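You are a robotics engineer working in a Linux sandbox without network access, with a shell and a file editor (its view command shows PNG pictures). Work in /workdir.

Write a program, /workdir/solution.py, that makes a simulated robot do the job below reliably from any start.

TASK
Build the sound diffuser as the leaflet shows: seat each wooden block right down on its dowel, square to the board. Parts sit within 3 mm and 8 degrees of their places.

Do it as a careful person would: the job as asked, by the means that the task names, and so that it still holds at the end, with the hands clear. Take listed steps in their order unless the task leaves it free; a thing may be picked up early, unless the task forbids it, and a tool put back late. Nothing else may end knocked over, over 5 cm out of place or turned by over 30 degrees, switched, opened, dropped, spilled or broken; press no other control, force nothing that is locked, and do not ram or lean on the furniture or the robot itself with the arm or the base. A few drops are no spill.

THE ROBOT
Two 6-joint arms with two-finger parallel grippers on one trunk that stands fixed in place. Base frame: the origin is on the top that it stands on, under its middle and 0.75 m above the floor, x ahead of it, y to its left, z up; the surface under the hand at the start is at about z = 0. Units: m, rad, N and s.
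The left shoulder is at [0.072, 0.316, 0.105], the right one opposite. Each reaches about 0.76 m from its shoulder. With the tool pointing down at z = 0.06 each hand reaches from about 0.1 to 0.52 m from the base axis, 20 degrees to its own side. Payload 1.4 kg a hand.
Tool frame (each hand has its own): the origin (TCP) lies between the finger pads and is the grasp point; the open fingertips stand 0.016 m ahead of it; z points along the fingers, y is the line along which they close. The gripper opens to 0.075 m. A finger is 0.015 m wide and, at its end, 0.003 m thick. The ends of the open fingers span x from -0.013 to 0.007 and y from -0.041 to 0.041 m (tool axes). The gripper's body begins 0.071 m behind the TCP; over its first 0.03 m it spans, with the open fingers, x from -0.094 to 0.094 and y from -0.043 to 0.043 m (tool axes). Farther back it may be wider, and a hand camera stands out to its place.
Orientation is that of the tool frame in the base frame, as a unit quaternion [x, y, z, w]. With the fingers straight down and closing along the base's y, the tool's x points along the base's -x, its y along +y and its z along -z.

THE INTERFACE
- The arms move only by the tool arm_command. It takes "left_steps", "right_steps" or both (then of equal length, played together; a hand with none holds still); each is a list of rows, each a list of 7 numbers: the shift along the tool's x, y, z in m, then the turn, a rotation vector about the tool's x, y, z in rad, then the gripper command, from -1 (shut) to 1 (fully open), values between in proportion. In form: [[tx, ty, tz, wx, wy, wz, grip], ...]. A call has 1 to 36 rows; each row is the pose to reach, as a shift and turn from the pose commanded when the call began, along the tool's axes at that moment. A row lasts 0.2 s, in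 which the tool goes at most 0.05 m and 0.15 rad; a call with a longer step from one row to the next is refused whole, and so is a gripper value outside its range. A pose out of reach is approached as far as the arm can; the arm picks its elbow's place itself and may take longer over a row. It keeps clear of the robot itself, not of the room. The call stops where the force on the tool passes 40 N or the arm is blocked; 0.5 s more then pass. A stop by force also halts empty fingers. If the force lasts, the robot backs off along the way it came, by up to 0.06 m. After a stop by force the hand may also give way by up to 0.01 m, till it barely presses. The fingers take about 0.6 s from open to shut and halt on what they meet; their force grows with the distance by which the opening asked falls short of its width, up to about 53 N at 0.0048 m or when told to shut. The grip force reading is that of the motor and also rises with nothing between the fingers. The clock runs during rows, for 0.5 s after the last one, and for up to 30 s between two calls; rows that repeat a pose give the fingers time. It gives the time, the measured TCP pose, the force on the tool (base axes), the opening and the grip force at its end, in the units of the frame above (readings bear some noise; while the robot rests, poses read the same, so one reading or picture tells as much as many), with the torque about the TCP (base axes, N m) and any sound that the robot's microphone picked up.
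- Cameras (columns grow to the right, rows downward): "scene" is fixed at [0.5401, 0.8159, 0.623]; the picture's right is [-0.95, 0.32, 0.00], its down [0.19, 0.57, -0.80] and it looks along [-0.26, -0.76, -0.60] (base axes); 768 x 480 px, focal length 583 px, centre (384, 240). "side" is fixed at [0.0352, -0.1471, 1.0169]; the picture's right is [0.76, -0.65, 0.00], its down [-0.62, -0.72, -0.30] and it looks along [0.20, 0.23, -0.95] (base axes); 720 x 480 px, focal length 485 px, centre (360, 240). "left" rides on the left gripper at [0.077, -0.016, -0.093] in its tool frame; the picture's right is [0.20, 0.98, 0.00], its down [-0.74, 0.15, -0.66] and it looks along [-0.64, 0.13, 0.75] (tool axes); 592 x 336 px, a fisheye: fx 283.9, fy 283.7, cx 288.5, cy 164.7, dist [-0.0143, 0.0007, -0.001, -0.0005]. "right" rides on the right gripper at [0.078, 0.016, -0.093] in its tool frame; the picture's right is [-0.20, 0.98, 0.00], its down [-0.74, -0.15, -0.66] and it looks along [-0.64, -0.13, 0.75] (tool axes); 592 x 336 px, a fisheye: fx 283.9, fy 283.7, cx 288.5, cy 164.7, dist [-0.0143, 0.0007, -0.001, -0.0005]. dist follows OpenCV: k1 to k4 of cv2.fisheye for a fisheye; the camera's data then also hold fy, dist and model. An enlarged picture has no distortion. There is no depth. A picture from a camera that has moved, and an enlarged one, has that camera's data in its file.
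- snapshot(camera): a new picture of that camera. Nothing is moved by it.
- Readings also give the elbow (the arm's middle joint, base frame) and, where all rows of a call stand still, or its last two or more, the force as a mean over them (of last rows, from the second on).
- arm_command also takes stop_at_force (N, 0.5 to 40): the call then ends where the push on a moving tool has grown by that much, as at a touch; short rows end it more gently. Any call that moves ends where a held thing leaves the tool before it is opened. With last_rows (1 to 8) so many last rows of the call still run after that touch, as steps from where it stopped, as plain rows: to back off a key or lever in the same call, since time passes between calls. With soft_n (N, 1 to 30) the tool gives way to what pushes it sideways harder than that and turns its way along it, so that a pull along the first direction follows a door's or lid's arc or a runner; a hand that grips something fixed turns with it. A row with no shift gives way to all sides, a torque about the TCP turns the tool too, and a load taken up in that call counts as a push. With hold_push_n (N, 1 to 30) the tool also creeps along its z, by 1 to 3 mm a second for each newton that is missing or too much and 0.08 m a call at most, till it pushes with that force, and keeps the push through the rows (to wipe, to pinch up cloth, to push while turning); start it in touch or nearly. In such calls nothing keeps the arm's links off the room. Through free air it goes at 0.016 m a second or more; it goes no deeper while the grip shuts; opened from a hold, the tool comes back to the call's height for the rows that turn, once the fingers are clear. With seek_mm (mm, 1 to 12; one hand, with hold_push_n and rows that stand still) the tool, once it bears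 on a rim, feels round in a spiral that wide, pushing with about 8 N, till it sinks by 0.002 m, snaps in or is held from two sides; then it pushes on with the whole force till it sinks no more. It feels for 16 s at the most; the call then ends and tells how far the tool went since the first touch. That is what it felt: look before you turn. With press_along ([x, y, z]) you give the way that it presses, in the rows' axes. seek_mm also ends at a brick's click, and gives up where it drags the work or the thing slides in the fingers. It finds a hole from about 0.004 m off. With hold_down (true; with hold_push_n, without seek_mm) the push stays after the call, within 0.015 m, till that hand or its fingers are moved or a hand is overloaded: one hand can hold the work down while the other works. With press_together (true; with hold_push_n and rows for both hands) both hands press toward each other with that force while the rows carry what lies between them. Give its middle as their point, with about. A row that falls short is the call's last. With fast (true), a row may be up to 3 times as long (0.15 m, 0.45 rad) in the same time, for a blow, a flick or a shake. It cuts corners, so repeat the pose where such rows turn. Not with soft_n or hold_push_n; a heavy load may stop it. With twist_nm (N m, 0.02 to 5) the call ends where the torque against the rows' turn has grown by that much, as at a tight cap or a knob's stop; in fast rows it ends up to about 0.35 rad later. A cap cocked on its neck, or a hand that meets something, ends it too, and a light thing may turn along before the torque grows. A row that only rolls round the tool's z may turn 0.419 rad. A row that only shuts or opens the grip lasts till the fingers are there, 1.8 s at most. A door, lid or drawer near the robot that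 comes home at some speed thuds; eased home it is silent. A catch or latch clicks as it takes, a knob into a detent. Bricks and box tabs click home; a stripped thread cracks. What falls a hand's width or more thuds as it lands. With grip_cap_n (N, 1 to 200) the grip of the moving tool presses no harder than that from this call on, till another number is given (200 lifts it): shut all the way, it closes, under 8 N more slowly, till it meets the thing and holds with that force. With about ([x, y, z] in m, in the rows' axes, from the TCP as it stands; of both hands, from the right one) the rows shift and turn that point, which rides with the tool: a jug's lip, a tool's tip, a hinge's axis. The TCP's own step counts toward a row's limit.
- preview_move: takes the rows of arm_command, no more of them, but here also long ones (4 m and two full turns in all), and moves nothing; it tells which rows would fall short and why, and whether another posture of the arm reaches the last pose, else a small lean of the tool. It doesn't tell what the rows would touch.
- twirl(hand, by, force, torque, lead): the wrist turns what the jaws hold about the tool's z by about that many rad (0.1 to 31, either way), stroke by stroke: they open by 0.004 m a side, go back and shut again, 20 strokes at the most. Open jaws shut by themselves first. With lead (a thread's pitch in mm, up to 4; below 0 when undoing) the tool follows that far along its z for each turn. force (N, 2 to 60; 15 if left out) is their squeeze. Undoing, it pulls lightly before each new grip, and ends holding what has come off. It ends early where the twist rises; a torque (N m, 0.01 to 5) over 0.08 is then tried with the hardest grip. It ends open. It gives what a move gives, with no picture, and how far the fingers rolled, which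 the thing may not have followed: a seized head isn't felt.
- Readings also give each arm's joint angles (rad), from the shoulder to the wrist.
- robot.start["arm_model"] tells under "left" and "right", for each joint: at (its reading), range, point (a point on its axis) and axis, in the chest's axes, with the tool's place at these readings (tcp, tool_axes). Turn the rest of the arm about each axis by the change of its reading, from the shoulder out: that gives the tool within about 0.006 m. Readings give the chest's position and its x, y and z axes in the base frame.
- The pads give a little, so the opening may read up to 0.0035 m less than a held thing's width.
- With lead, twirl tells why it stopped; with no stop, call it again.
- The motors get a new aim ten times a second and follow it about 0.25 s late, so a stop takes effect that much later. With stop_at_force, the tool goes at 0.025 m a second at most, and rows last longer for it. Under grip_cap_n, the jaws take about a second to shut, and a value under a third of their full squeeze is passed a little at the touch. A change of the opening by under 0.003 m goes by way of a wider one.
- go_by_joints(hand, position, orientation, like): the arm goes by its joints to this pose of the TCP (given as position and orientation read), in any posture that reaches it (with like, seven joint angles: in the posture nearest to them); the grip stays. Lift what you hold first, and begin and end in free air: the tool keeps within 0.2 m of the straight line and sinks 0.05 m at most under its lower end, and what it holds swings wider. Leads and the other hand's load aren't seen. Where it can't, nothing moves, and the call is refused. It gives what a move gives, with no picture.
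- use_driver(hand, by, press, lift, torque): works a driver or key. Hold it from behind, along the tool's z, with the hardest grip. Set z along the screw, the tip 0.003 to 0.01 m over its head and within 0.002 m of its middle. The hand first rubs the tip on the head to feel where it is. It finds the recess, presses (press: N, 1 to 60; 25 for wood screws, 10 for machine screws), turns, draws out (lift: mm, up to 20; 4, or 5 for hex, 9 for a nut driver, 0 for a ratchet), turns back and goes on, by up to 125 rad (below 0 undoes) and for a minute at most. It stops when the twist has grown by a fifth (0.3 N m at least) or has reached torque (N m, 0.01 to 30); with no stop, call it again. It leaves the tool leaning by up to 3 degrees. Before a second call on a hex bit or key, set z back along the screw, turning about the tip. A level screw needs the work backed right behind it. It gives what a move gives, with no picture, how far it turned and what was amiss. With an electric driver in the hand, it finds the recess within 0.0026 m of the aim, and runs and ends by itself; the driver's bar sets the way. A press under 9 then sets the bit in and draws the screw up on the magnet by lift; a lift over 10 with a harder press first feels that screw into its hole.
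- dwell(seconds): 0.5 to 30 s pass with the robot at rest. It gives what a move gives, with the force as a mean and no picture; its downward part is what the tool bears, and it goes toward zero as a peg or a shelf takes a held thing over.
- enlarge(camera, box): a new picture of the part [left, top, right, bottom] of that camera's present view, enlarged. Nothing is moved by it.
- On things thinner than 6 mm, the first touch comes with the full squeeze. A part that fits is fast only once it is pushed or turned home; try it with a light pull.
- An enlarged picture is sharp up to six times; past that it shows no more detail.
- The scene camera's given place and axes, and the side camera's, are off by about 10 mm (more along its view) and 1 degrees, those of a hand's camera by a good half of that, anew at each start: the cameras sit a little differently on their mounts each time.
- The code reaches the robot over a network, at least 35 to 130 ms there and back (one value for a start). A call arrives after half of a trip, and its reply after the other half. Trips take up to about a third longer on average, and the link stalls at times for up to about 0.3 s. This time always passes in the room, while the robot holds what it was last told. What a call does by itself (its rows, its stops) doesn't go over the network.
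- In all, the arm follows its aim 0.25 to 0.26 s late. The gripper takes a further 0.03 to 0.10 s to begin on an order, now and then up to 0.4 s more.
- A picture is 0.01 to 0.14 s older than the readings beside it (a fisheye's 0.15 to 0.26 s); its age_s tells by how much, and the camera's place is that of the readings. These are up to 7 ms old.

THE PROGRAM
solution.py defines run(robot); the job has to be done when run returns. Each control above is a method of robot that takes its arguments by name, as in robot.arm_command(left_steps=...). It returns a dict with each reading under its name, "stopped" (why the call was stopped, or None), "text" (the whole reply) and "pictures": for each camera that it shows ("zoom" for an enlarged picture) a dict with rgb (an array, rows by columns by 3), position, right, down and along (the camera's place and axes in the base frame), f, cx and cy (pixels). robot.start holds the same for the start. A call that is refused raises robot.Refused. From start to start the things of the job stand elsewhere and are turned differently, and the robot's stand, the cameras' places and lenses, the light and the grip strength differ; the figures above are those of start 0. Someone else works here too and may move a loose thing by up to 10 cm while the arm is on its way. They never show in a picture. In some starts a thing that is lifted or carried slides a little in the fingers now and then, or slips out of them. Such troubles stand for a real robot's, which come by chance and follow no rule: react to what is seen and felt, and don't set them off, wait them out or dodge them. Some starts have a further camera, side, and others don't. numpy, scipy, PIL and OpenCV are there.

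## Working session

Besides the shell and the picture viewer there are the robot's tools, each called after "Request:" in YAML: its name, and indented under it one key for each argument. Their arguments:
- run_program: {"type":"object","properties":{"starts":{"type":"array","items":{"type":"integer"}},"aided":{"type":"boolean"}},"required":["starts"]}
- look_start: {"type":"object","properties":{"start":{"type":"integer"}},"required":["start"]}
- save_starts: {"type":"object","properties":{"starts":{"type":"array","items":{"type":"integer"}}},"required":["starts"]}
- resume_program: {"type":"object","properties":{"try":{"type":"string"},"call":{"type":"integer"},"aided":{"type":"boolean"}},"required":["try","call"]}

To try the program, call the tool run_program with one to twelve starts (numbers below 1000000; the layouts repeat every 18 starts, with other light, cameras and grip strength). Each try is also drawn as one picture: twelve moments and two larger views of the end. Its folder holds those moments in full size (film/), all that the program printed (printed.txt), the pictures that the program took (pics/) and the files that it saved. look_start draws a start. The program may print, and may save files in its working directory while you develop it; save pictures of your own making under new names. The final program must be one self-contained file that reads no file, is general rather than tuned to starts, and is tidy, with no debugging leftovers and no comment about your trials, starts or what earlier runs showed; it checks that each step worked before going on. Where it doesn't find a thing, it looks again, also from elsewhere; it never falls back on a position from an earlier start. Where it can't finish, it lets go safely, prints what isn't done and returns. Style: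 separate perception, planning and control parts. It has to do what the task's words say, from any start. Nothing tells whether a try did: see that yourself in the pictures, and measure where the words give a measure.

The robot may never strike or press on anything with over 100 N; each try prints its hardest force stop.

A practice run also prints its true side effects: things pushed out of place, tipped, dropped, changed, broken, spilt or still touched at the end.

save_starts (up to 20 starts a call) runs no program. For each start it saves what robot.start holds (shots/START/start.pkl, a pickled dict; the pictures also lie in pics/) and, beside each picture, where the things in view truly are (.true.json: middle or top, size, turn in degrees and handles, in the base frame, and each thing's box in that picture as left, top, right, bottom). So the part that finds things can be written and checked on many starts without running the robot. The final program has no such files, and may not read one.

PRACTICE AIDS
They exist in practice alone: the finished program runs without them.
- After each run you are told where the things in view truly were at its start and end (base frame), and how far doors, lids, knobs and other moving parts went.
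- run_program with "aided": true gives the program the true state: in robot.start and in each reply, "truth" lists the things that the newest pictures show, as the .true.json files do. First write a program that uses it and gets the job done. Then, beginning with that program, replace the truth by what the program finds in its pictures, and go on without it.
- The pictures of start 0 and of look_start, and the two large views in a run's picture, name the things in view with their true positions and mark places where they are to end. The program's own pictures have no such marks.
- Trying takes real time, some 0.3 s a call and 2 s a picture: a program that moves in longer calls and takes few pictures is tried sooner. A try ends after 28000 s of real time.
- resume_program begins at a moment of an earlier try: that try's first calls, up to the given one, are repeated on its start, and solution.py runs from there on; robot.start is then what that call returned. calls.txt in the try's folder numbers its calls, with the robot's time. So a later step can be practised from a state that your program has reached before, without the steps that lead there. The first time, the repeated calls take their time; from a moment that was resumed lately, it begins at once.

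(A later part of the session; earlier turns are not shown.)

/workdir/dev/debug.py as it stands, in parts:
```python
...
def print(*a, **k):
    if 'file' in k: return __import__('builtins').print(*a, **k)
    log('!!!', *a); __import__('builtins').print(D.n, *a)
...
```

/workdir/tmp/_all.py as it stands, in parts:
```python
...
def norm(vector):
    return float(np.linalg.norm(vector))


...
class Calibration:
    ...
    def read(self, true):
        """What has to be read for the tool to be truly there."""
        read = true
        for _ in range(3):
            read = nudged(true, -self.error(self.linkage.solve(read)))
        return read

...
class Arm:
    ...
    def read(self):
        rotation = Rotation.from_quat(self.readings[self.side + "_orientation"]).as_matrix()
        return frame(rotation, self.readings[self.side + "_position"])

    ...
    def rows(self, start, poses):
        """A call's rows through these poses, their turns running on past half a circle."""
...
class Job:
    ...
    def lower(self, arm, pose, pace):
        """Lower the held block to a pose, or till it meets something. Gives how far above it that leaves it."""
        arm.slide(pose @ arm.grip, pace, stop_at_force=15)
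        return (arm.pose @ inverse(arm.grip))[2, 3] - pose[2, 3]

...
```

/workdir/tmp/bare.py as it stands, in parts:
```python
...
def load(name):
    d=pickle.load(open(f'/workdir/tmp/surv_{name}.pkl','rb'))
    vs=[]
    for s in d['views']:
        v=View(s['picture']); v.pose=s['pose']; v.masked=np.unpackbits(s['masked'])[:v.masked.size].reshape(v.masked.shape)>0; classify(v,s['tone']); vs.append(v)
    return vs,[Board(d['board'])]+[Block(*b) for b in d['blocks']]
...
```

```bash
cd /workdir && f() { grep "TAKE\|SEATED\|!!!\|find_f\|@@@\|SWEEP\|INSP" runs/$1/log.txt | awk -F'[][ ]' -v a=$2 -v b=$3 '$2>=a && $2<=b' | grep -v injected | sed 's/np.float64//g; s/, .rests.*//; s/ heading.*//; s/\] \[[^]]*\] tilt/] tilt/; s/  */ /g' | cut -c1-150; echo; }; f 014_start30 400 1200; grep -i "drop\|thud" runs/014_start30/calls.txt runs/014_start30/printed.txt | head; python3 - <<'E'
import pickle
s,rec=pickle.load(open('runs/014_start30/rec.pkl','rb'))
for n,(name,k,r) in enumerate(rec):
    for l in r.get('text','').split('\n'):
        if 'sound' in l.lower() or 'thud' in l: print(n+1,l[:100])
E
```

```text
[408 753s] --- SEATED medium@(2, 0) [ 0.2 -0.1 0.1] [0.4 0. 0.1]
[408 753s] === TAKE left long [239.2 -91.2 -0. ] tilt 26 to (0, 0) strain 0.1
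[421 779s] @@@ DROPPED long from [431.2 161.2 214.5] tilt 8
[435 806s] find_fallen long 5 views 3s (array([464.3, 246. , 20. ]), [-0.09, -1.0, -0.0]
[435 806s] find_fallen longest 5 views 0s None
[435 806s] === TAKE left long [468. 285.8 20. ] tilt 90 FALLEN z [-0.09, -1.0, -0.0] goal z [-0.0, -1.0, 0.0] to [160. 110.] strain 2.1
[446 834s] !!! the long block left the left hand
[464 871s] find_fallen long 5 views 3s (array([471. , 246.8, 20. ]), [-0.08, 1.0, 0.0]
[464 871s] === TAKE left long [467.7 286.7 20. ] tilt 97 FALLEN z [0.08, -1.0, -0.0] goal z [0.5, 0.87, 0.0] to [160. 50.] strain 2.1
[487 926s] === TAKE left long [139.2 15.1 20. ] tilt 52 FALLEN z [0.51, 0.86, -0.0] goal z [0.0, 0.0, 1.0] to [180. 10.] strain 0.0
[490 933s] === TAKE right long [179.8 84.2 20. ] tilt 52 FALLEN z [-0.5, -0.86, 0.0] goal z [0.0, 0.0, 1.0] to [140. -30.] strain 0.0
[516 986s] === TAKE left long [284.8 213. 0. ] tilt 26 to (0, 0) strain 0.2
[535 1028s] find_fallen long 5 views 0s None
[550 1065s] find_fallen long 8 views 0s None
[568 1113s] find_fallen long 5 views 5s None
[582 1153s] find_fallen long 8 views 8s None
[582 1153s] === TAKE left long [319.5 -89.8 0. ] tilt 26 to (0, 0) strain 0.1
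[609 1216s] --- SEATED long@(0, 0) [ 0.2 0.2 -0.2] [-0.1 -0.1 0.2]
[610 1218s] === TAKE left long [334. 239.6 0. ] tilt 18 to (1, 2) strain 0.0
[633 1253s] --- SEATED long@(1, 2) [ 0.1 -0.1 -0.3] [ 0.3 0.1 -0.2]
[649 1294s] find_fallen long 5 views 6s None
[665 1345s] find_fallen long 8 views 10s None
[679 1380s] find_fallen long 5 views 7s None
[692 1414s] find_fallen long 8 views 10s None
[692 1414s] === TAKE left long [137.9 -26.6 0. ] tilt 18 to (2, 3) strain 0.0
[710 1466s] @@@ DROPPED long from [360.3 8.8 154.3] tilt -13
[723 1486s] find_fallen long 5 views 2s (array([ 343.2, -125.5, 20. ]), [0.95, 0.32, -0.0]
[723 1486s] === TAKE right long [ 322.4 -200.5 0. ] tilt 18 to (3, 1) strain 0.0
[751 1540s] --- SEATED long@(3, 1) [ 0.4 -0.1 -0.2] [0.1 0.4 0.3]
[752 1543s] === TAKE right long [ 381. -112.1 20. ] tilt 45 FALLEN z [-0.95, -0.32, -0.0] goal z [0.0, 0.0, 1.0] to [ 300. -110.] strain 0.0
[774 1581s] === TAKE left long [528.3 350.6 -0. ] tilt 18 to (2, 3) strain 0.0
[794 1626s] find_fallen long 5 views 1s None
[807 1658s] find_fallen long 8 views 2s None
[824 1701s] find_fallen long 5 views 5s None
[839 1742s] find_fallen long 8 views 8s None
[839 1742s] === TAKE right long [ 299.6 -108.9 0. ] tilt 18 to (2, 3) strain 0.0
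[862 1787s] --- SEATED long@(2, 3) [ 0.2 0.2 -0.1] [ 0.1 0. -0.3]
[862 1787s] === TAKE left longest [568.7 290.1 -0. ] tilt 34 to (0, 2) strain 0.7
[880 1818s] @@@ DROPPED longest from [516.7 331.2 237.2] tilt 15
[897 1857s] find_fallen longest 5 views 8s None
[910 1896s] find_fallen longest 8 views 5s (array([486.3, 251.1, 20. ]), [0.12, -0.99, 0.0]
[910 1896s] === TAKE left longest [479.8 303.2 20. ] tilt 105 FALLEN z [0.12, -0.99, 0.0] goal z [-0.5, -0.87, 0.0] to [240. 290.] strain 2.3
[934 1946s] === TAKE right longest [264.3 333.7 20. ] tilt 45 FALLEN z [-0.5, -0.86, 0.0] goal z [0.0, 0.0, 1.0] to [180. -10.] strain 0.0
[959 1996s] === TAKE left longest [399.7 400.5 -0. ] tilt 26 to (0, 2) strain 0.1
[984 2035s] --- SEATED longest@(0, 2) [ 0.3 -0.1 -0.1] [ 0.1 0. -0.4]
[984 2035s] === TAKE right longest [427.6 -85.2 0. ] tilt 26 to (1, 3) strain 0.5
[1011 2080s] --- SEATED longest@(1, 3) [ 0.1 0. -0.2] [-0. -0. -0.6]
[1011 2080s] === TAKE left longest [181.9 -7.1 0. ] tilt 18 to (2, 1) strain 0.1
[1025 2107s] !!! the longest block left the left hand
[1038 2128s] === TAKE left longest [180.3 -6.8 -0. ] tilt 26 to (2, 1) strain 0.1
[1054 2156s] !!! the longest block left the left hand
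[1067 2178s] find_fallen longest 5 views 4s None
[1079 2204s] find_fallen longest 8 views 6s None
[1095 2251s] find_fallen longest 5 views 2s (array([178.7, -26.2, 20. ]), [-0.99, -0.13, -0.0]
[1095 2251s] === TAKE left longest [230.7 -19.2 20. ] tilt 82 FALLEN z [-0.99, -0.13, -0.0] goal z [-0.5, -0.87, 0.0] to [160. 30.] strain 2.0
[1117 2291s] === TAKE right longest [186.7 76.5 20. ] tilt 60 FALLEN z [-0.5, -0.86, -0.0] goal z [0.0, 0.0, 1.0] to [200. -50.] strain 0.1
[1141 2341s] === TAKE left longest [199.7 -47.7 -0. ] tilt 26 to (2, 1) strain 0.1
[1171 2392s] --- SEATED longest@(2, 1) [-0.1 0.1 -0.1] [ 0. 0. -1.]
[1180 2409s] !!! All thirteen blocks are seated.

runs/014_start30/printed.txt:114 injected drop
runs/014_start30/printed.txt:177 injected drop
runs/014_start30/printed.txt:421 injected drop
runs/014_start30/printed.txt:710 injected drop
runs/014_start30/printed.txt:880 injected drop
177 heard: thud
421 heard: thud
710 heard: thud
880 heard: thud
```

```bash
cd /workdir && for r in runs/01[34]_*; do echo -n "${r:5}: "; grep "@@@" $r/log.txt | sed 's/^\[\([0-9]*\) .*DROPPED \([a-z]*\) from \[ *\([-0-9.]*\) *\([-0-9.]*\) *\([-0-9.]*\) *\].*/\1:\2(\3,\4,z\5)/' | tr '\n' ' '; echo; done; ls runs/014_start30 | head -40 | tr '\n' ' '; sed -n '1,3p;880,882p' runs/014_start30/calls.txt | cut -c1-200
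```

```text
013_start23: 130:short(232.5,231.8,z66.6) 198:medium(368.,158.3,z195.8) 371:long(442.4,158.7,z216.) 463:long(329.7,168.7,z181.5) 585:long(273.8,79.5,z130.7) 
013_start24: 129:short(303.8,140.7,z80.8) 225:medium(274.7,290.7,z174.5) 295:long(430.6,153.2,z131.) 425:long(363.,15.,z238.3) 614:longest(455.8,76.,z224.5) 
013_start30: 138:short(303.,146.3,z80.2) 293:medium(340.4,284.,z169.2) 381:long(402.8,211.4,z118.5) 507:long(388.3,48.2,z149.6) 616:long(339.1,-17.4,z229.3) 
013_start32: 145:short(273.9,-131.5,z112.5) 296:medium(348.,221.5,z193.1) 570:long(452.6,199.9,z118.5) 639:long(394.1,-56.2,z105.6) 717:longest(438.,50.4,z247.9) 
014_start30: 114:short(191.6,137.3,z59.7) 177:medium(370.5,317.5,z159.) 421:long(431.2,161.2,z214.5) 710:long(360.3,8.8,z154.3) 880:longest(516.7,331.2,z237.2) 
014_start31: 161:short(121.2,125.,z98.1) 433:medium(299.2,168.7,z187.7) 606:long(331.6,129.7,z166.9) 687:long(243.7,32.1,z153.5) 1022:longest(391.2,172.9,z257.2) 
014_start32: 143:short(319.1,-40.4,z112.2) 211:medium(349.2,387.,z179.9) 733:long(347.,241.9,z120.) 940:long(354.1,21.1,z131.) 1050:longest(421.6,320.6,z230.2) 
014_start34: 124:short(206.3,214.4,z74.2) 190:medium(340.1,242.6,z189.9) 332:long(396.8,264.2,z108.7) 401:long(301.1,-43.3,z161.3) 
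014_start36: 178:short(399.9,273.,z189.2) 466:medium(360.5,250.2,z166.4) 645:long(433.7,251.9,z222.5) 718:long(361.6,99.3,z134.3) 865:longest(445.8,184.8,z249.7) 
014_start37: 121:short(332.6,-17.2,z94.9) 221:medium(362.5,58.2,z125.9) 426:long(434.3,97.2,z187.5) 576:long(387.1,-59.6,z145.7) 766:long(263.9,-7.8,z126.2) 
calls.txt dbg fallen1067.pkl fallen1079.pkl fallen1095.pkl fallen190.pkl fallen296.pkl fallen309.pkl fallen323.pkl fallen435.pkl fallen464.pkl fallen535.pkl fallen550.pkl fallen568.pkl fallen582.pkl fallen649.pkl fallen665.pkl fallen679.pkl fallen692.pkl fallen723.pkl fallen794.pkl fallen807.pkl fallen824.pkl fallen839.pkl fallen897.pkl fallen910.pkl film film.png loads.pkl log.txt pics printed.txt rec.pkl solution.py 1 2.3 s arm_command
2 2.4 s preview_move
3 6.8 s arm_command
880 1817.7 s arm_command
881 1819.0 s arm_command
882 1819.0 s enlarge
```

View /workdir/runs/014_start30/film.png

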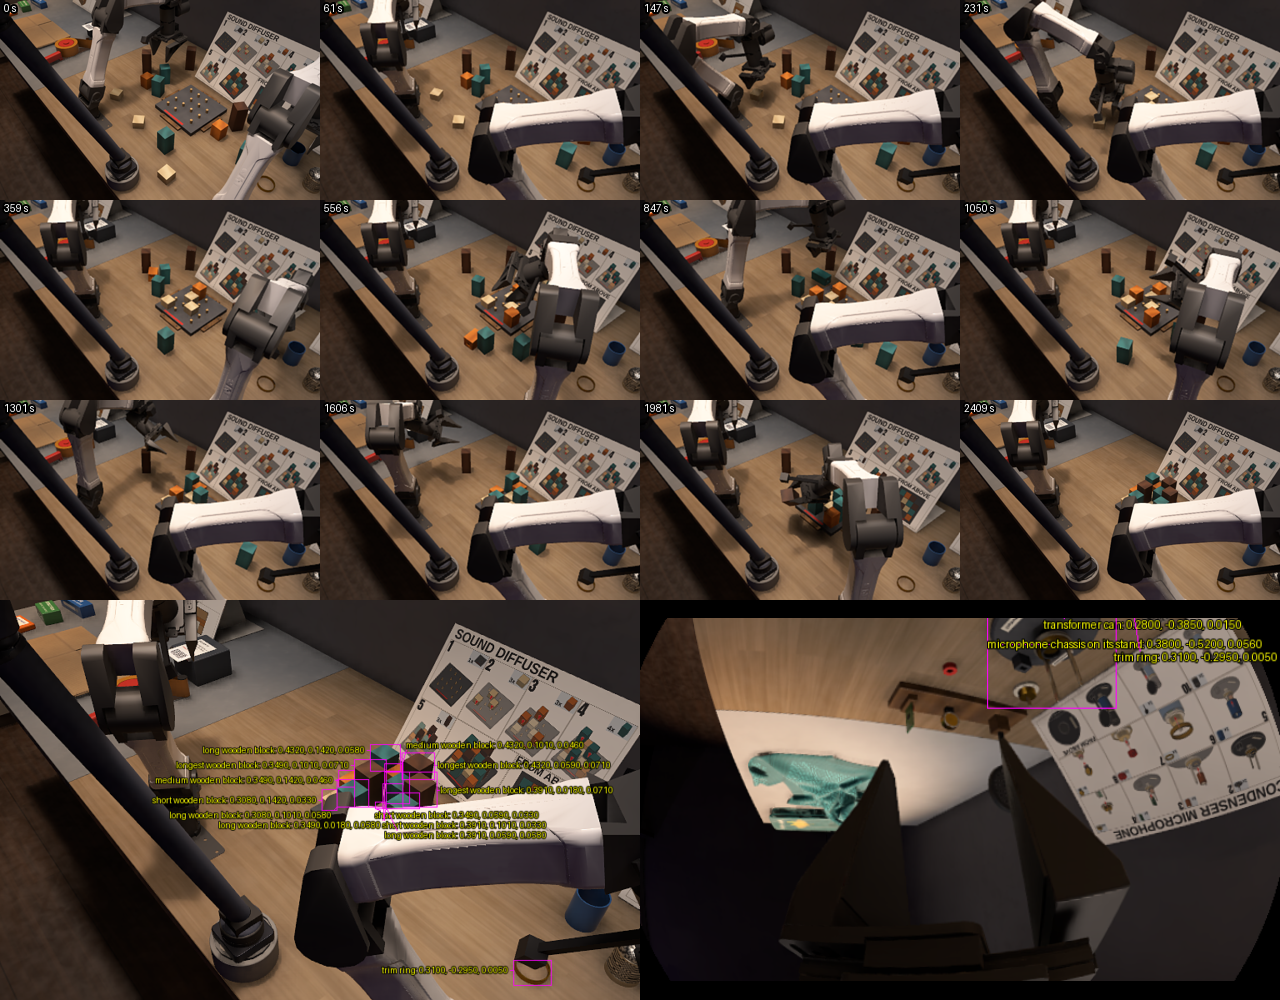

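```bash
cd /workdir && cat > tmp/thud.py <<'E'
import pickle,glob,re,numpy as np
for f in sorted(glob.glob('runs/01[34]_*/rec.pkl')):
    s,rec=pickle.load(open(f,'rb')); out=[]
    drops={int(m[1]):m[2] for m in re.finditer(r'\[(\d+) \d+s\] @@@ DROPPED (\w+)',open(f[:-7]+'log.txt').read())}
    for n,(name,k,r) in enumerate(rec):
        h=[l[7:] for l in r.get('text','').split('\n') if l.startswith('heard')]
        if n+1 in drops:
            side='left' if 'left_steps' in k else 'right'; rows=np.array(k[side+'_steps'])
            out.append(f"{n+1}:{drops[n+1]}{h} rows{len(rows)} {np.linalg.norm(rows[-1,:3])*1000:.0f}mm stop={bool(r['stopped'])}")
        elif h: out.append(f'{n+1}:{h}')
    print(f[5:-8],*out,sep=' | ')
E
python3 tmp/thud.py
```

```text
013_start23 | 130:short[] rows10 33mm stop=False | 198:medium['thud'] rows10 57mm stop=False | 371:long['thud'] rows10 13mm stop=False | 463:long[] rows10 87mm stop=False | 585:long[] rows10 75mm stop=False
013_start24 | 129:short[] rows10 40mm stop=False | 225:medium['thud'] rows10 6mm stop=False | 295:long[] rows10 24mm stop=False | 425:long[] rows10 77mm stop=False | 614:longest[] rows10 68mm stop=False
013_start30 | 138:short[] rows10 12mm stop=False | 293:medium['thud'] rows10 18mm stop=False | 381:long[] rows10 13mm stop=False | 507:long[] rows10 48mm stop=False | 616:long['thud'] rows10 56mm stop=False
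013_start32 | 145:short[] rows10 40mm stop=False | 296:medium['thud'] rows10 35mm stop=False | 570:long[] rows9 43mm stop=False | 639:long[] rows8 12mm stop=False | 717:longest['thud'] rows10 14mm stop=False
014_start30 | 114:short[] rows10 26mm stop=False | 177:medium['thud'] rows10 29mm stop=False | 421:long['thud'] rows10 12mm stop=False | 710:long['thud'] rows10 61mm stop=False | 880:longest['thud'] rows10 46mm stop=False
014_start31 | 161:short[] rows10 12mm stop=False | 433:medium[] rows10 18mm stop=False | 606:long[] rows10 30mm stop=False | 687:long[] rows10 20mm stop=False | 1022:longest['thud'] rows10 68mm stop=False
014_start32 | 143:short[] rows10 48mm stop=False | 211:medium['thud'] rows10 34mm stop=False | 733:long[] rows10 13mm stop=False | 940:long[] rows10 16mm stop=False | 1050:longest['thud'] rows10 37mm stop=False
014_start34 | 124:short[] rows10 22mm stop=False | 190:medium[] rows10 35mm stop=False | 332:long[] rows10 16mm stop=False | 401:long[] rows10 36mm stop=False
014_start36 | 178:short['thud'] rows10 37mm stop=False | 268:['thud'] | 466:medium[] rows10 14mm stop=False | 645:long['thud'] rows10 16mm stop=False | 718:long[] rows10 58mm stop=False | 865:longest['thud'] rows10 80mm stop=False
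014_start37 | 121:short[] rows10 70mm stop=False | 221:medium[] rows10 43mm stop=False | 426:long[] rows10 42mm stop=False | 576:long[] rows10 41mm stop=False | 766:long[] rows10 13mm stop=False
```

```bash
cd /workdir && wc -l parts/*.py && cat dev/build.sh && cat parts/00_head.py
```

```text
    37 parts/00_head.py
   125 parts/10_geometry.py
   345 parts/20_edges.py
   151 parts/25_arm_model.py
   377 parts/30_finding.py
   176 parts/35_room.py
   174 parts/40_planning.py
   191 parts/45_choosing.py
   159 parts/50_control.py
   443 parts/60_job.py
  2178 total
#!/bin/bash
# build.sh [final]
cd /workdir
if [ "$1" = final ]; then cat parts/*.py > solution.py; else cat parts/*.py dev/debug.py $1 > solution.py; fi
python3 -m py_compile solution.py && mkdir -p tmp/bak && tar czf tmp/bak/$(date +%d%H%M%S).tgz parts dev && wc -l solution.py
"""Builds the sound diffuser of the leaflet: thirteen wooden blocks, each seated on its dowel.

The parts of this file, in order: what is known beforehand, geometry, perception, planning,
control and the job itself. Lengths are in metres and poses are 4 x 4 matrices. The "room" frame
is the base frame as the cameras see it, tied to the board.
"""
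import itertools

import cv2
import numpy as np
from scipy import ndimage
from scipy.linalg import block_diag
from scipy.sparse.csgraph import dijkstra
from scipy.spatial.transform import Rotation

# ======================================================================================
# The kit and the robot
# ======================================================================================

WIDTH = 0.040
LENGTHS = {"short": 0.030, "medium": 0.055, "long": 0.080, "longest": 0.105}  # the leaflet's order
PLAN = (("long", "medium", "longest", None),  # the leaflet's view from above, red strip at the bottom
        (None, "short", "long", "longest"),
        ("medium", "longest", "short", "long"),
        ("short", "long", None, "medium"))
PITCH = 0.0416
BOARD_SIDE, BOARD_TOP = 0.196, 0.018
DOWEL_RADIUS, DOWEL_TOP, DOWEL_CHAMFER = 0.0048, 0.0337, 0.0012
STRIP = (-0.0953, -0.0868, -0.0503, 0.0503)  # x from, to, y from, to on the board
BEVEL = 0.0006
CELLS = {(i, j): np.array([(1.5 - i) * PITCH, (1.5 - j) * PITCH])
         for i in range(4) for j in range(4) if PLAN[i][j]}

SIDES = {"left": 1.0, "right": -1.0}
FULL_OPENING = 0.075
TIP = 0.016  # how far the fingertips stand ahead of the TCP
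```

```bash
cd /workdir && cat parts/60_job.py
```

```text
# ======================================================================================
# The job
# ======================================================================================


class Eyes:
    """Takes pictures, locates them in the room and learns from them."""

    def __init__(self, robot, room, arms):
        self.robot, self.room, self.arms = robot, room, arms
        self.fixed = {name: picture for name, picture in robot.start["pictures"].items() if name not in SIDES}
        self.tones, self.corrections = {}, {}

    def hand_view(self, arm):
        reply = self.robot.snapshot(camera=arm.side)
        arm.readings.update(reply)
        view = arm.view_of(reply["pictures"][arm.side])
        view.mask_balls(arm.other.balls(), 0.015)
        view.mask_balls(arm.link_balls(2), -0.005)
        return view

    def fixed_view(self, name, points):
        """A picture from a fixed camera, enlarged to some points; or None if it does not see them."""
        whole = View(self.fixed[name])
        pixels = whole.project(points)
        pixels = pixels[whole.shows(pixels)]
        if len(pixels) < 2:
            return None
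        zoom = np.clip((whole.size / (np.ptp(pixels, axis=0) + 30)).min(), 1, 6)
        corner = np.clip((pixels.min(0) + pixels.max(0) - whole.size / zoom) / 2, 0, whole.size * (1 - 1 / zoom))
        box = np.r_[corner, corner + whole.size / zoom].astype(int).tolist()
        view = View(self.robot.enlarge(camera=name, box=box)["pictures"]["zoom"])
        view.pose = self.corrections.get(name, np.eye(4)) @ view.given
        for arm in self.arms:
            view.mask_balls(arm.balls(), 0.015)
        return view

    def locate_hand(self, arm, view, read, start=None):
        """Locate a hand's view that was taken at this reading, and teach the arm's calibration."""
        before = arm.calibration.arrive(arm.linkage.solve(read))
        tool = arm.calibration.true(read)
        believed = tool @ arm.mount
        to_camera = lever(believed[:3, 3] - tool[:3, 3])
        view.pose = believed if start is None else start
        after = self.room.locate(view, to_camera @ before @ to_camera.T, believed)
        if after is None and start is None:
            align(view, self.room.bodies(), np.clip(3 * np.sqrt(np.diag(before)[3:].max()), 0.03, 0.12))
            after = self.room.locate(view, to_camera @ before @ to_camera.T, believed)
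        if after is None:
            view.pose = believed
            return False
        back = np.linalg.inv(to_camera)
        arm.calibration.learn(before, back @ after @ back.T, twist_between(tool, view.pose @ inverse(arm.mount)))
        return True

    def measure_load(self, arm, view):
        """Bring the grip up to date, seeing whether the block has slid in the fingers, and mask the block."""
        block, tool, others = arm.held, view.pose @ inverse(arm.mount), self.room.bodies()
        block.pose, pinch = tool @ inverse(arm.first_grip), tool @ upright(PAD)
        spread = doubt([0.0004, 0.0008, 0.0004], [0.5, 0.1, 0.5])
        slid = find_slide(view, block, pinch, others)
        if slid is not None:
            block.pose, spread = slid, doubt(0.0007, 0.5)
        to_block = lever(block.pose[:3, 3] - pinch[:3, 3]) @ block_diag(tool[:3, :3], tool[:3, :3])
        edges = fit(view, [block], {block: to_block @ spread @ to_block.T}, others, (4, 2.5), bevel_play=0.0014)
        count, share = edges.support()
        measured = count > 15 and share > 0.55
        if measured:
            arm.grip = inverse(block.pose) @ tool
            arm.first_grip = arm.first_grip if slid is None else arm.grip
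        block.pose = tool @ inverse(arm.grip)
        view.mask([view.local(carry(block.pose, box_corners(block.half)))], 4)
        return measured

    def look(self, arm):
        """One picture from a hand: its load, its own place and the blocks in sight are brought up to date."""
        view = self.hand_view(arm)
        classify(view, self.tones[arm.side])
        if arm.held is not None:
            self.measure_load(arm, view)
        located = self.locate_hand(arm, view, arm.read)
        self.room.review(view)
        return view if located else None

    def glance(self, points):
        """Check the blocks round some points with the fixed cameras. Gives the views."""
        views = []
        for name in self.corrections:
            view = self.fixed_view(name, points)
            if view is not None:
                classify(view, self.tones[name])
                self.room.locate(view, doubt(0.002, 0.15), reaches=(5, 2.5))
                self.room.review(view)
                views.append(view)
        return views

    def take_in(self, fixed_views, hand_views):
        """Build the room from the survey: lists of (camera, view) and of (arm, reading, view)."""
        named = fixed_views + [(arm.side, view) for arm, _, view in hand_views]
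        for name in {name for name, _ in named}:
            self.tones[name] = table_tone([view for camera, view in named if camera == name])
        for name, view in named:
            classify(view, self.tones[name])
        boards = {view: find_board(view) for _, view in named}
        boards = {view: pose for view, pose in boards.items() if pose is not None}
        if not boards:
            return False
        if self.room.board is None:
            x, y, yaw = np.median([[*pose[:2, 3], yaw_of(pose)] for pose in boards.values()], axis=0)
            self.room.board = Board(upright([x, y, 0], yaw))
        starts = {view: self.room.board.pose @ inverse(pose) @ view.given for view, pose in boards.items()}
        located = []
        for arm, read, view in sorted(hand_views, key=lambda entry: entry[2] not in starts):
            if self.locate_hand(arm, view, read, starts.get(view)) or any(
                    other is arm and seen in starts for other, _, seen in hand_views):
                located.append(view)
        for name, view in sorted(fixed_views, key=lambda entry: entry[1] not in starts):
            believed = self.corrections.get(name, np.eye(4)) @ view.given
            view.pose = starts.get(view, believed)
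            if view in starts and self.room.locate(view, doubt(0.015, 1.5), believed) is not None:
                self.corrections[name] = view.pose @ inverse(view.given)
            if name in self.corrections:
                located.append(view)
        self.room.collect(sorted(located, key=lambda view: view.fisheye is not None))
        for name, view in fixed_views:
            if name not in self.corrections:
                align(view, self.room.bodies(), 0.05)
                if self.room.locate(view, doubt(0.015, 1.5), view.given) is None:
                    continue
            self.corrections[name] = view.pose @ inverse(view.given)
        for arm, read, view in hand_views:
            self.locate_hand(arm, view, read, view.pose)
        return True


class Job:
    MOST_ROUNDS = 50
    TABLE = table_grid(0.04, (0.06, 0.58, -0.42, 0.56)).reshape(-1, 3) + UP * 0.03

    def __init__(self, robot):
        readings = dict(robot.start)
        self.arms = [Arm(robot, side, readings) for side in SIDES]
        self.arms[0].other, self.arms[1].other = self.arms[::-1]
        self.room = Room()
        self.eyes = Eyes(robot, self.room, self.arms)
        self.chooser = Chooser(self.room, self.arms)
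        self.sweeps, self.redone = 0, []

    # ---- Getting about

    def space(self, arm):
        return Space(self.room, arm, max(arm.opening, arm.asked_opening), arm.held, arm.grip, (), arm.other.balls())

    def go(self, arm, posture):
        for route in itertools.islice(self.space(arm).routes(arm.angles, posture), 4):
            if arm.can_follow(route):
                return arm.follow(route)
        raise Setback(f"there is no free way for the {arm.side} arm")

    def go_to(self, arm, tool):
        self.go(arm, arm.linkage.solve(arm.calibration.read(tool)))

    def park(self, arm):
        heading = 0.9 * SIDES[arm.side]
        place = arm.linkage.base + 0.2 * np.array([np.cos(heading), np.sin(heading)])
        rest = arm.linkage.solve(pointing([*place, 0.25], heading, 0.6))
        if norm(arm.angles - rest) > 0.1:
            self.go(arm, rest)

    def tour(self, arm, postures):
        """Visit postures in turn, pausing at each; one that cannot be got to is left out."""
        self.park(arm.other)
        arm.asked_opening = OPEN
        for posture in postures:
            try:
                self.go(arm, posture)
            except Setback as setback:
                print(setback)
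            else:
                yield posture

    # ---- Looking round

    def survey(self):
        """Find where the hands' cameras sit, the board and the blocks, from further places if need be."""
        for arm in self.arms:
            arm.asked_opening = OPEN
            outward = unit(np.r_[arm.read[:2, 3] - arm.linkage.base, 0])
            arm.slide(nudged(arm.pose, np.r_[UP * 0.07, np.cross(outward, UP) * 0.45]), pace=0.02)
            self.park(arm)
        parts = self.TABLE, self.TABLE[self.TABLE[:, 1] > -0.08], self.TABLE[self.TABLE[:, 1] < 0.22]
        fixed_views = [(name, self.eyes.fixed_view(name, part)) for name in self.eyes.fixed for part in parts]
        taken = {arm: [] for arm in self.arms}
        for done in (0, 5, 10):
            for arm in self.arms:
                points = self.TABLE[self.TABLE[:, 1] * SIDES[arm.side] > -0.25]
                postures = viewpoints(self.room, arm, points, done + 5)[done:]
                for _ in self.tour(arm, sorted(postures, key=lambda angles: angles[5])):
                    taken[arm].append((arm.read, self.eyes.hand_view(arm).picture))
                self.park(arm)
            mounts = [find_mount([picture for _, picture in taken[arm]], arm.mount, arm.opening) for arm in self.arms]
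            if all(mount is not None for mount in mounts):
                for arm, mount in zip(self.arms, mounts):
                    arm.mount = mount
                hand_views = [(arm, read, arm.view_of(picture)) for arm in self.arms for read, picture in taken[arm]]
                if self.eyes.take_in([entry for entry in fixed_views if entry[1] is not None], hand_views):
                    return
        raise Setback("the pictures do not show the board and the fingers")

    def search(self, points, found, count, done=0):
        """Look at some points, with the fixed cameras and then with each hand from so many places that
        it has not `done` before, till `found` says so."""
        views = self.eyes.glance(points)
        for arm in sorted(self.arms, key=lambda arm: norm(arm.linkage.base - points[:, :2].mean(0))):
            if found():
                return
            for _ in self.tour(arm, viewpoints(self.room, arm, points, done + count)[done:]):
                views.append(self.eyes.look(arm))
                if found():
                    return
            self.room.seek_fallen([view for view in views if view is not None], points)

    def find_lost(self):
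        """Search round where each lost block was. One that is not near there counts as missing."""
        for block in self.room.lost():
            for reach, done in ((0.12, 0), (0.2, 2)):
                if block.lost:
                    points = table_grid(reach / 3, (-reach, 1.1 * reach) * 2).reshape(-1, 3) + [*block.pose[:2, 3], 0.02]
                    self.search(points, lambda: not block.lost, 3, done)
            if block.lost and block.cell is None:
                self.room.blocks.remove(block)
            block.lost = False

    def sweep(self):
        """Search the whole table for the missing blocks, each time from other places."""
        self.sweeps += 1
        self.search(self.TABLE, lambda: not self.room.missing(), 4, 4 * self.sweeps)

    def inspect(self):
        """Measure the seated blocks anew, from above."""
        tops = np.array([block.top for block in self.room.seated().values()])
        for block in self.room.seated().values():
            block.doubt = doubt([0.0005, 0.0005, 0.001], [0.3, 0.3, 3])
        arm = min(self.arms, key=lambda arm: norm(arm.linkage.base - tops[:, :2].mean(0)))
        for _ in self.tour(arm, viewpoints(self.room, arm, tops, 2)):
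            self.eyes.look(arm)

    # ---- Taking and setting down

    def take(self, move):
        """Grip and lift a block. False if it is no longer as it was."""
        arm, block = move.arm, move.block
        planned = block.pose
        self.park(arm.other)
        arm.asked_opening = OPEN
        self.go_to(arm, backed(planned @ move.grip, HOVER))
        for distance in (0.55 * HOVER, 0.0, None):
            block.loosen(0.003, 4)
            self.eyes.look(arm)
            twist = twist_between(planned, block.pose)
            if block.lost or norm(twist[:3]) > 0.012 or norm(twist[3:]) > 0.15:
                return False
            stopped = distance is not None and arm.slide(backed(block.pose @ move.grip, distance), stop_at_force=15)
            if stopped:
                raise Setback(f"the {arm.side} hand did not get to the {block.kind} block: {stopped}")
        arm.settle(block.pose @ move.grip, 0.0012)
        arm.set_opening(0.0)
        if not arm.grips:
            raise Setback(f"the {arm.side} hand did not get the {block.kind} block")
        self.room.blocks.remove(block)
        arm.held, arm.grip = block, inverse(block.pose) @ arm.pose
        arm.first_grip = arm.grip = shifted(arm.grip, -arm.grip[:3, 1] * (arm.grip[:3, 1] @ arm.grip[:3, 3]))
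        self.eyes.look(arm)
        arm.first_grip = arm.grip
        self.lift(arm)
        return True

    def lift(self, arm):
        """Raise the held block straight up, to where it has room on all sides if that can be had."""
        tools = shifted(arm.pose, np.outer(np.arange(LIFT, 0.14, 0.01), UP))
        space = self.space(arm)
        angles = space.postures(tools)
        gaps = np.where(arm.linkage.slack(angles) > 0.02, space.clearances(angles)[0], -1)
        arm.slide(tools[np.minimum(gaps, 0.008).argmax()], pace=0.008)

    def line_up(self, arm, pose):
        """Bring the held block's foot to where it is in this pose, until a picture shows it there."""
        foot = -UP * arm.held.length / 2
        for _ in range(3):
            arm.settle(pose @ arm.grip, 0.0007, carry(inverse(arm.grip), foot))
            self.eyes.look(arm)
            if arm.miss(pose @ arm.grip, carry(inverse(arm.grip), foot)) < 0.0009:
                return

    def lower(self, arm, pose, pace):
        """Lower the held block to a pose, or till it meets something. Gives how far above it that leaves it."""
        arm.slide(pose @ arm.grip, pace, stop_at_force=15)
        return (arm.pose @ inverse(arm.grip))[2, 3] - pose[2, 3]

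    def seat(self, move):
        arm, goal = move.arm, move.goal
        shifts = way_in(self.room, move.block, move.cell)
        if shifts is None:
            raise Setback(f"something is in the way of the {move.block.kind} block")
        gate, beside, over = shifts
        self.go_to(arm, shifted(goal, gate) @ arm.grip)
        self.eyes.look(arm)
        arm.settle(shifted(goal, gate) @ arm.grip, 0.003)
        if self.lower(arm, shifted(goal, beside), 0.005) > 0.006:
            raise Setback(f"the {move.block.kind} block met something on its way in")
        for trial in (0, 0), (0, 0), (1, 0), (-1, 0), (0, 1), (0, -1):
            aside = 0.0015 * np.array([*trial, 0])
            self.line_up(arm, shifted(goal, over + aside))
            if over[2] > DOWEL_CLEAR + 0.001:
                if self.lower(arm, shifted(goal, UP * DOWEL_CLEAR + aside), 0.004) > over[2] - DOWEL_CLEAR - 0.008:
                    continue
                over = UP * DOWEL_CLEAR
                self.line_up(arm, shifted(goal, over + aside))
            left = self.lower(arm, shifted(goal, aside - UP * 0.004), 0.002) - 0.004
            if 0.0015 < left < 0.011:
                left = self.lower(arm, shifted(goal, -UP * 0.005), 0.002) - 0.005
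            if left < 0.0015:
                return self.let_go(arm, move.cell)
        raise Setback(f"the {move.block.kind} block does not go onto its dowel")

    def put_down(self, move):
        arm, goal = move.arm, move.goal
        self.go_to(arm, shifted(goal, UP * LIFT) @ arm.grip)
        self.eyes.look(arm)
        for start, end, pace in (LIFT, 0.005, 0.005), (0.005, -0.002, 0.002):
            arm.settle(shifted(goal, UP * start) @ arm.grip, 0.002)
            if self.lower(arm, shifted(goal, UP * end), pace) > 0.007:
                raise Setback(f"the {move.block.kind} block did not get down to the table")
        self.let_go(arm)

    def let_go(self, arm, cell=None):
        """Open the fingers, back away and look at how the block was left."""
        arm.relax()
        block = arm.held
        block.pose, block.cell = arm.pose @ inverse(arm.grip), cell
        if cell is None:
            block.pose = block.at_rest
            block.loosen(0.005, 6)
        else:
            square = yaw_of(block.pose) - yaw_of(self.room.board.pose)
            block.pose = self.room.board.seat(cell, block.length) @ upright(np.zeros(3), square)
            block.doubt = doubt([0.0005, 0.0005, 0.001], [0.3, 0.3, 2])
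        arm.held = None
        self.room.blocks.append(block)
        arm.set_opening(AJAR)
        arm.slide(backed(arm.pose, 0.7 * HOVER))
        self.eyes.look(arm)

    def carry_out(self, move):
        aim = move.block.pose @ move.grip
        try:
            if self.take(move):
                aim = move.goal @ move.grip
                (self.put_down if move.cell is None else self.seat)(move)
        except Setback:
            if move.arm.held is None or move.arm.grips:
                move.arm.mishaps.append(aim)
            raise

    def free_hand(self, arm):
        """Get a hand empty and clear of things."""
        block = arm.held
        if block is not None and arm.grips:
            self.lift(arm)
            self.eyes.look(arm)
            move = self.chooser.setting_down(arm)
            if move is None:
                raise Setback(f"there is no room to put the {block.kind} block down")
            arm.mishaps.append(move.goal @ move.grip)
            self.put_down(move)
            arm.mishaps.pop()
            return
        if block is not None:
            block.pose = upright([*(arm.pose @ inverse(arm.grip))[:2, 3], block.length / 2])
            block.lost, block.way_up, arm.held = True, 0.0, None
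            self.room.blocks.append(block)
        if arm.asked_opening < AJAR:
            arm.set_opening(AJAR)
        if self.space(arm).clearances(arm.angles[None])[0][0] < 0.012:
            arm.slide(backed(arm.pose, 0.7 * HOVER))

    # ---- The whole

    def take_stock(self):
        """Empty the hands, find what is lost, and count a crooked block as loose if it can be done again."""
        for arm in self.arms:
            self.free_hand(arm)
        self.find_lost()
        if self.room.missing() and not self.sweeps:
            self.sweep()
        for block in self.room.crooked():
            if self.redone.count(block.cell) < 2 and self.chooser.can_take(block):
                self.redone.append(block.cell)
                block.cell = None

    def build(self):
        inspected = False
        for _ in range(self.MOST_ROUNDS):
            try:
                self.take_stock()
                kind = next((kind for kind in LENGTHS if self.room.open_cells(kind)), None)
                move = kind and self.chooser.next_move(kind)
                if move:
                    inspected = False
                    self.carry_out(move)
                elif kind is None and not inspected:
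                    inspected = True
                    self.inspect()
                elif kind in self.room.missing() and self.sweeps < 4:
                    self.sweep()
                else:
                    return
            except Setback as setback:
                print(setback)

    def finish(self):
        """Leave the hands empty and clear, and tell what is not done."""
        for step, arm in itertools.product((self.free_hand, self.free_hand, self.park), self.arms):
            try:
                step(arm)
            except Setback as setback:
                print(setback)
        faults = [f"no {kind} block in row {i + 1}, column {j + 1}" for kind in LENGTHS for i, j in self.room.open_cells(kind)]
        faults += [f"the {block.kind} block in row {block.cell[0] + 1}, column {block.cell[1] + 1} sits crooked"
                   for block in self.room.crooked()]
        print("Not done: " + "; ".join(faults) + "." if faults else "All thirteen blocks are seated.")


def run(robot):
    job = Job(robot)
    try:
        job.survey()
        job.build()
    except Setback as setback:
        print(setback)
    job.finish()
```

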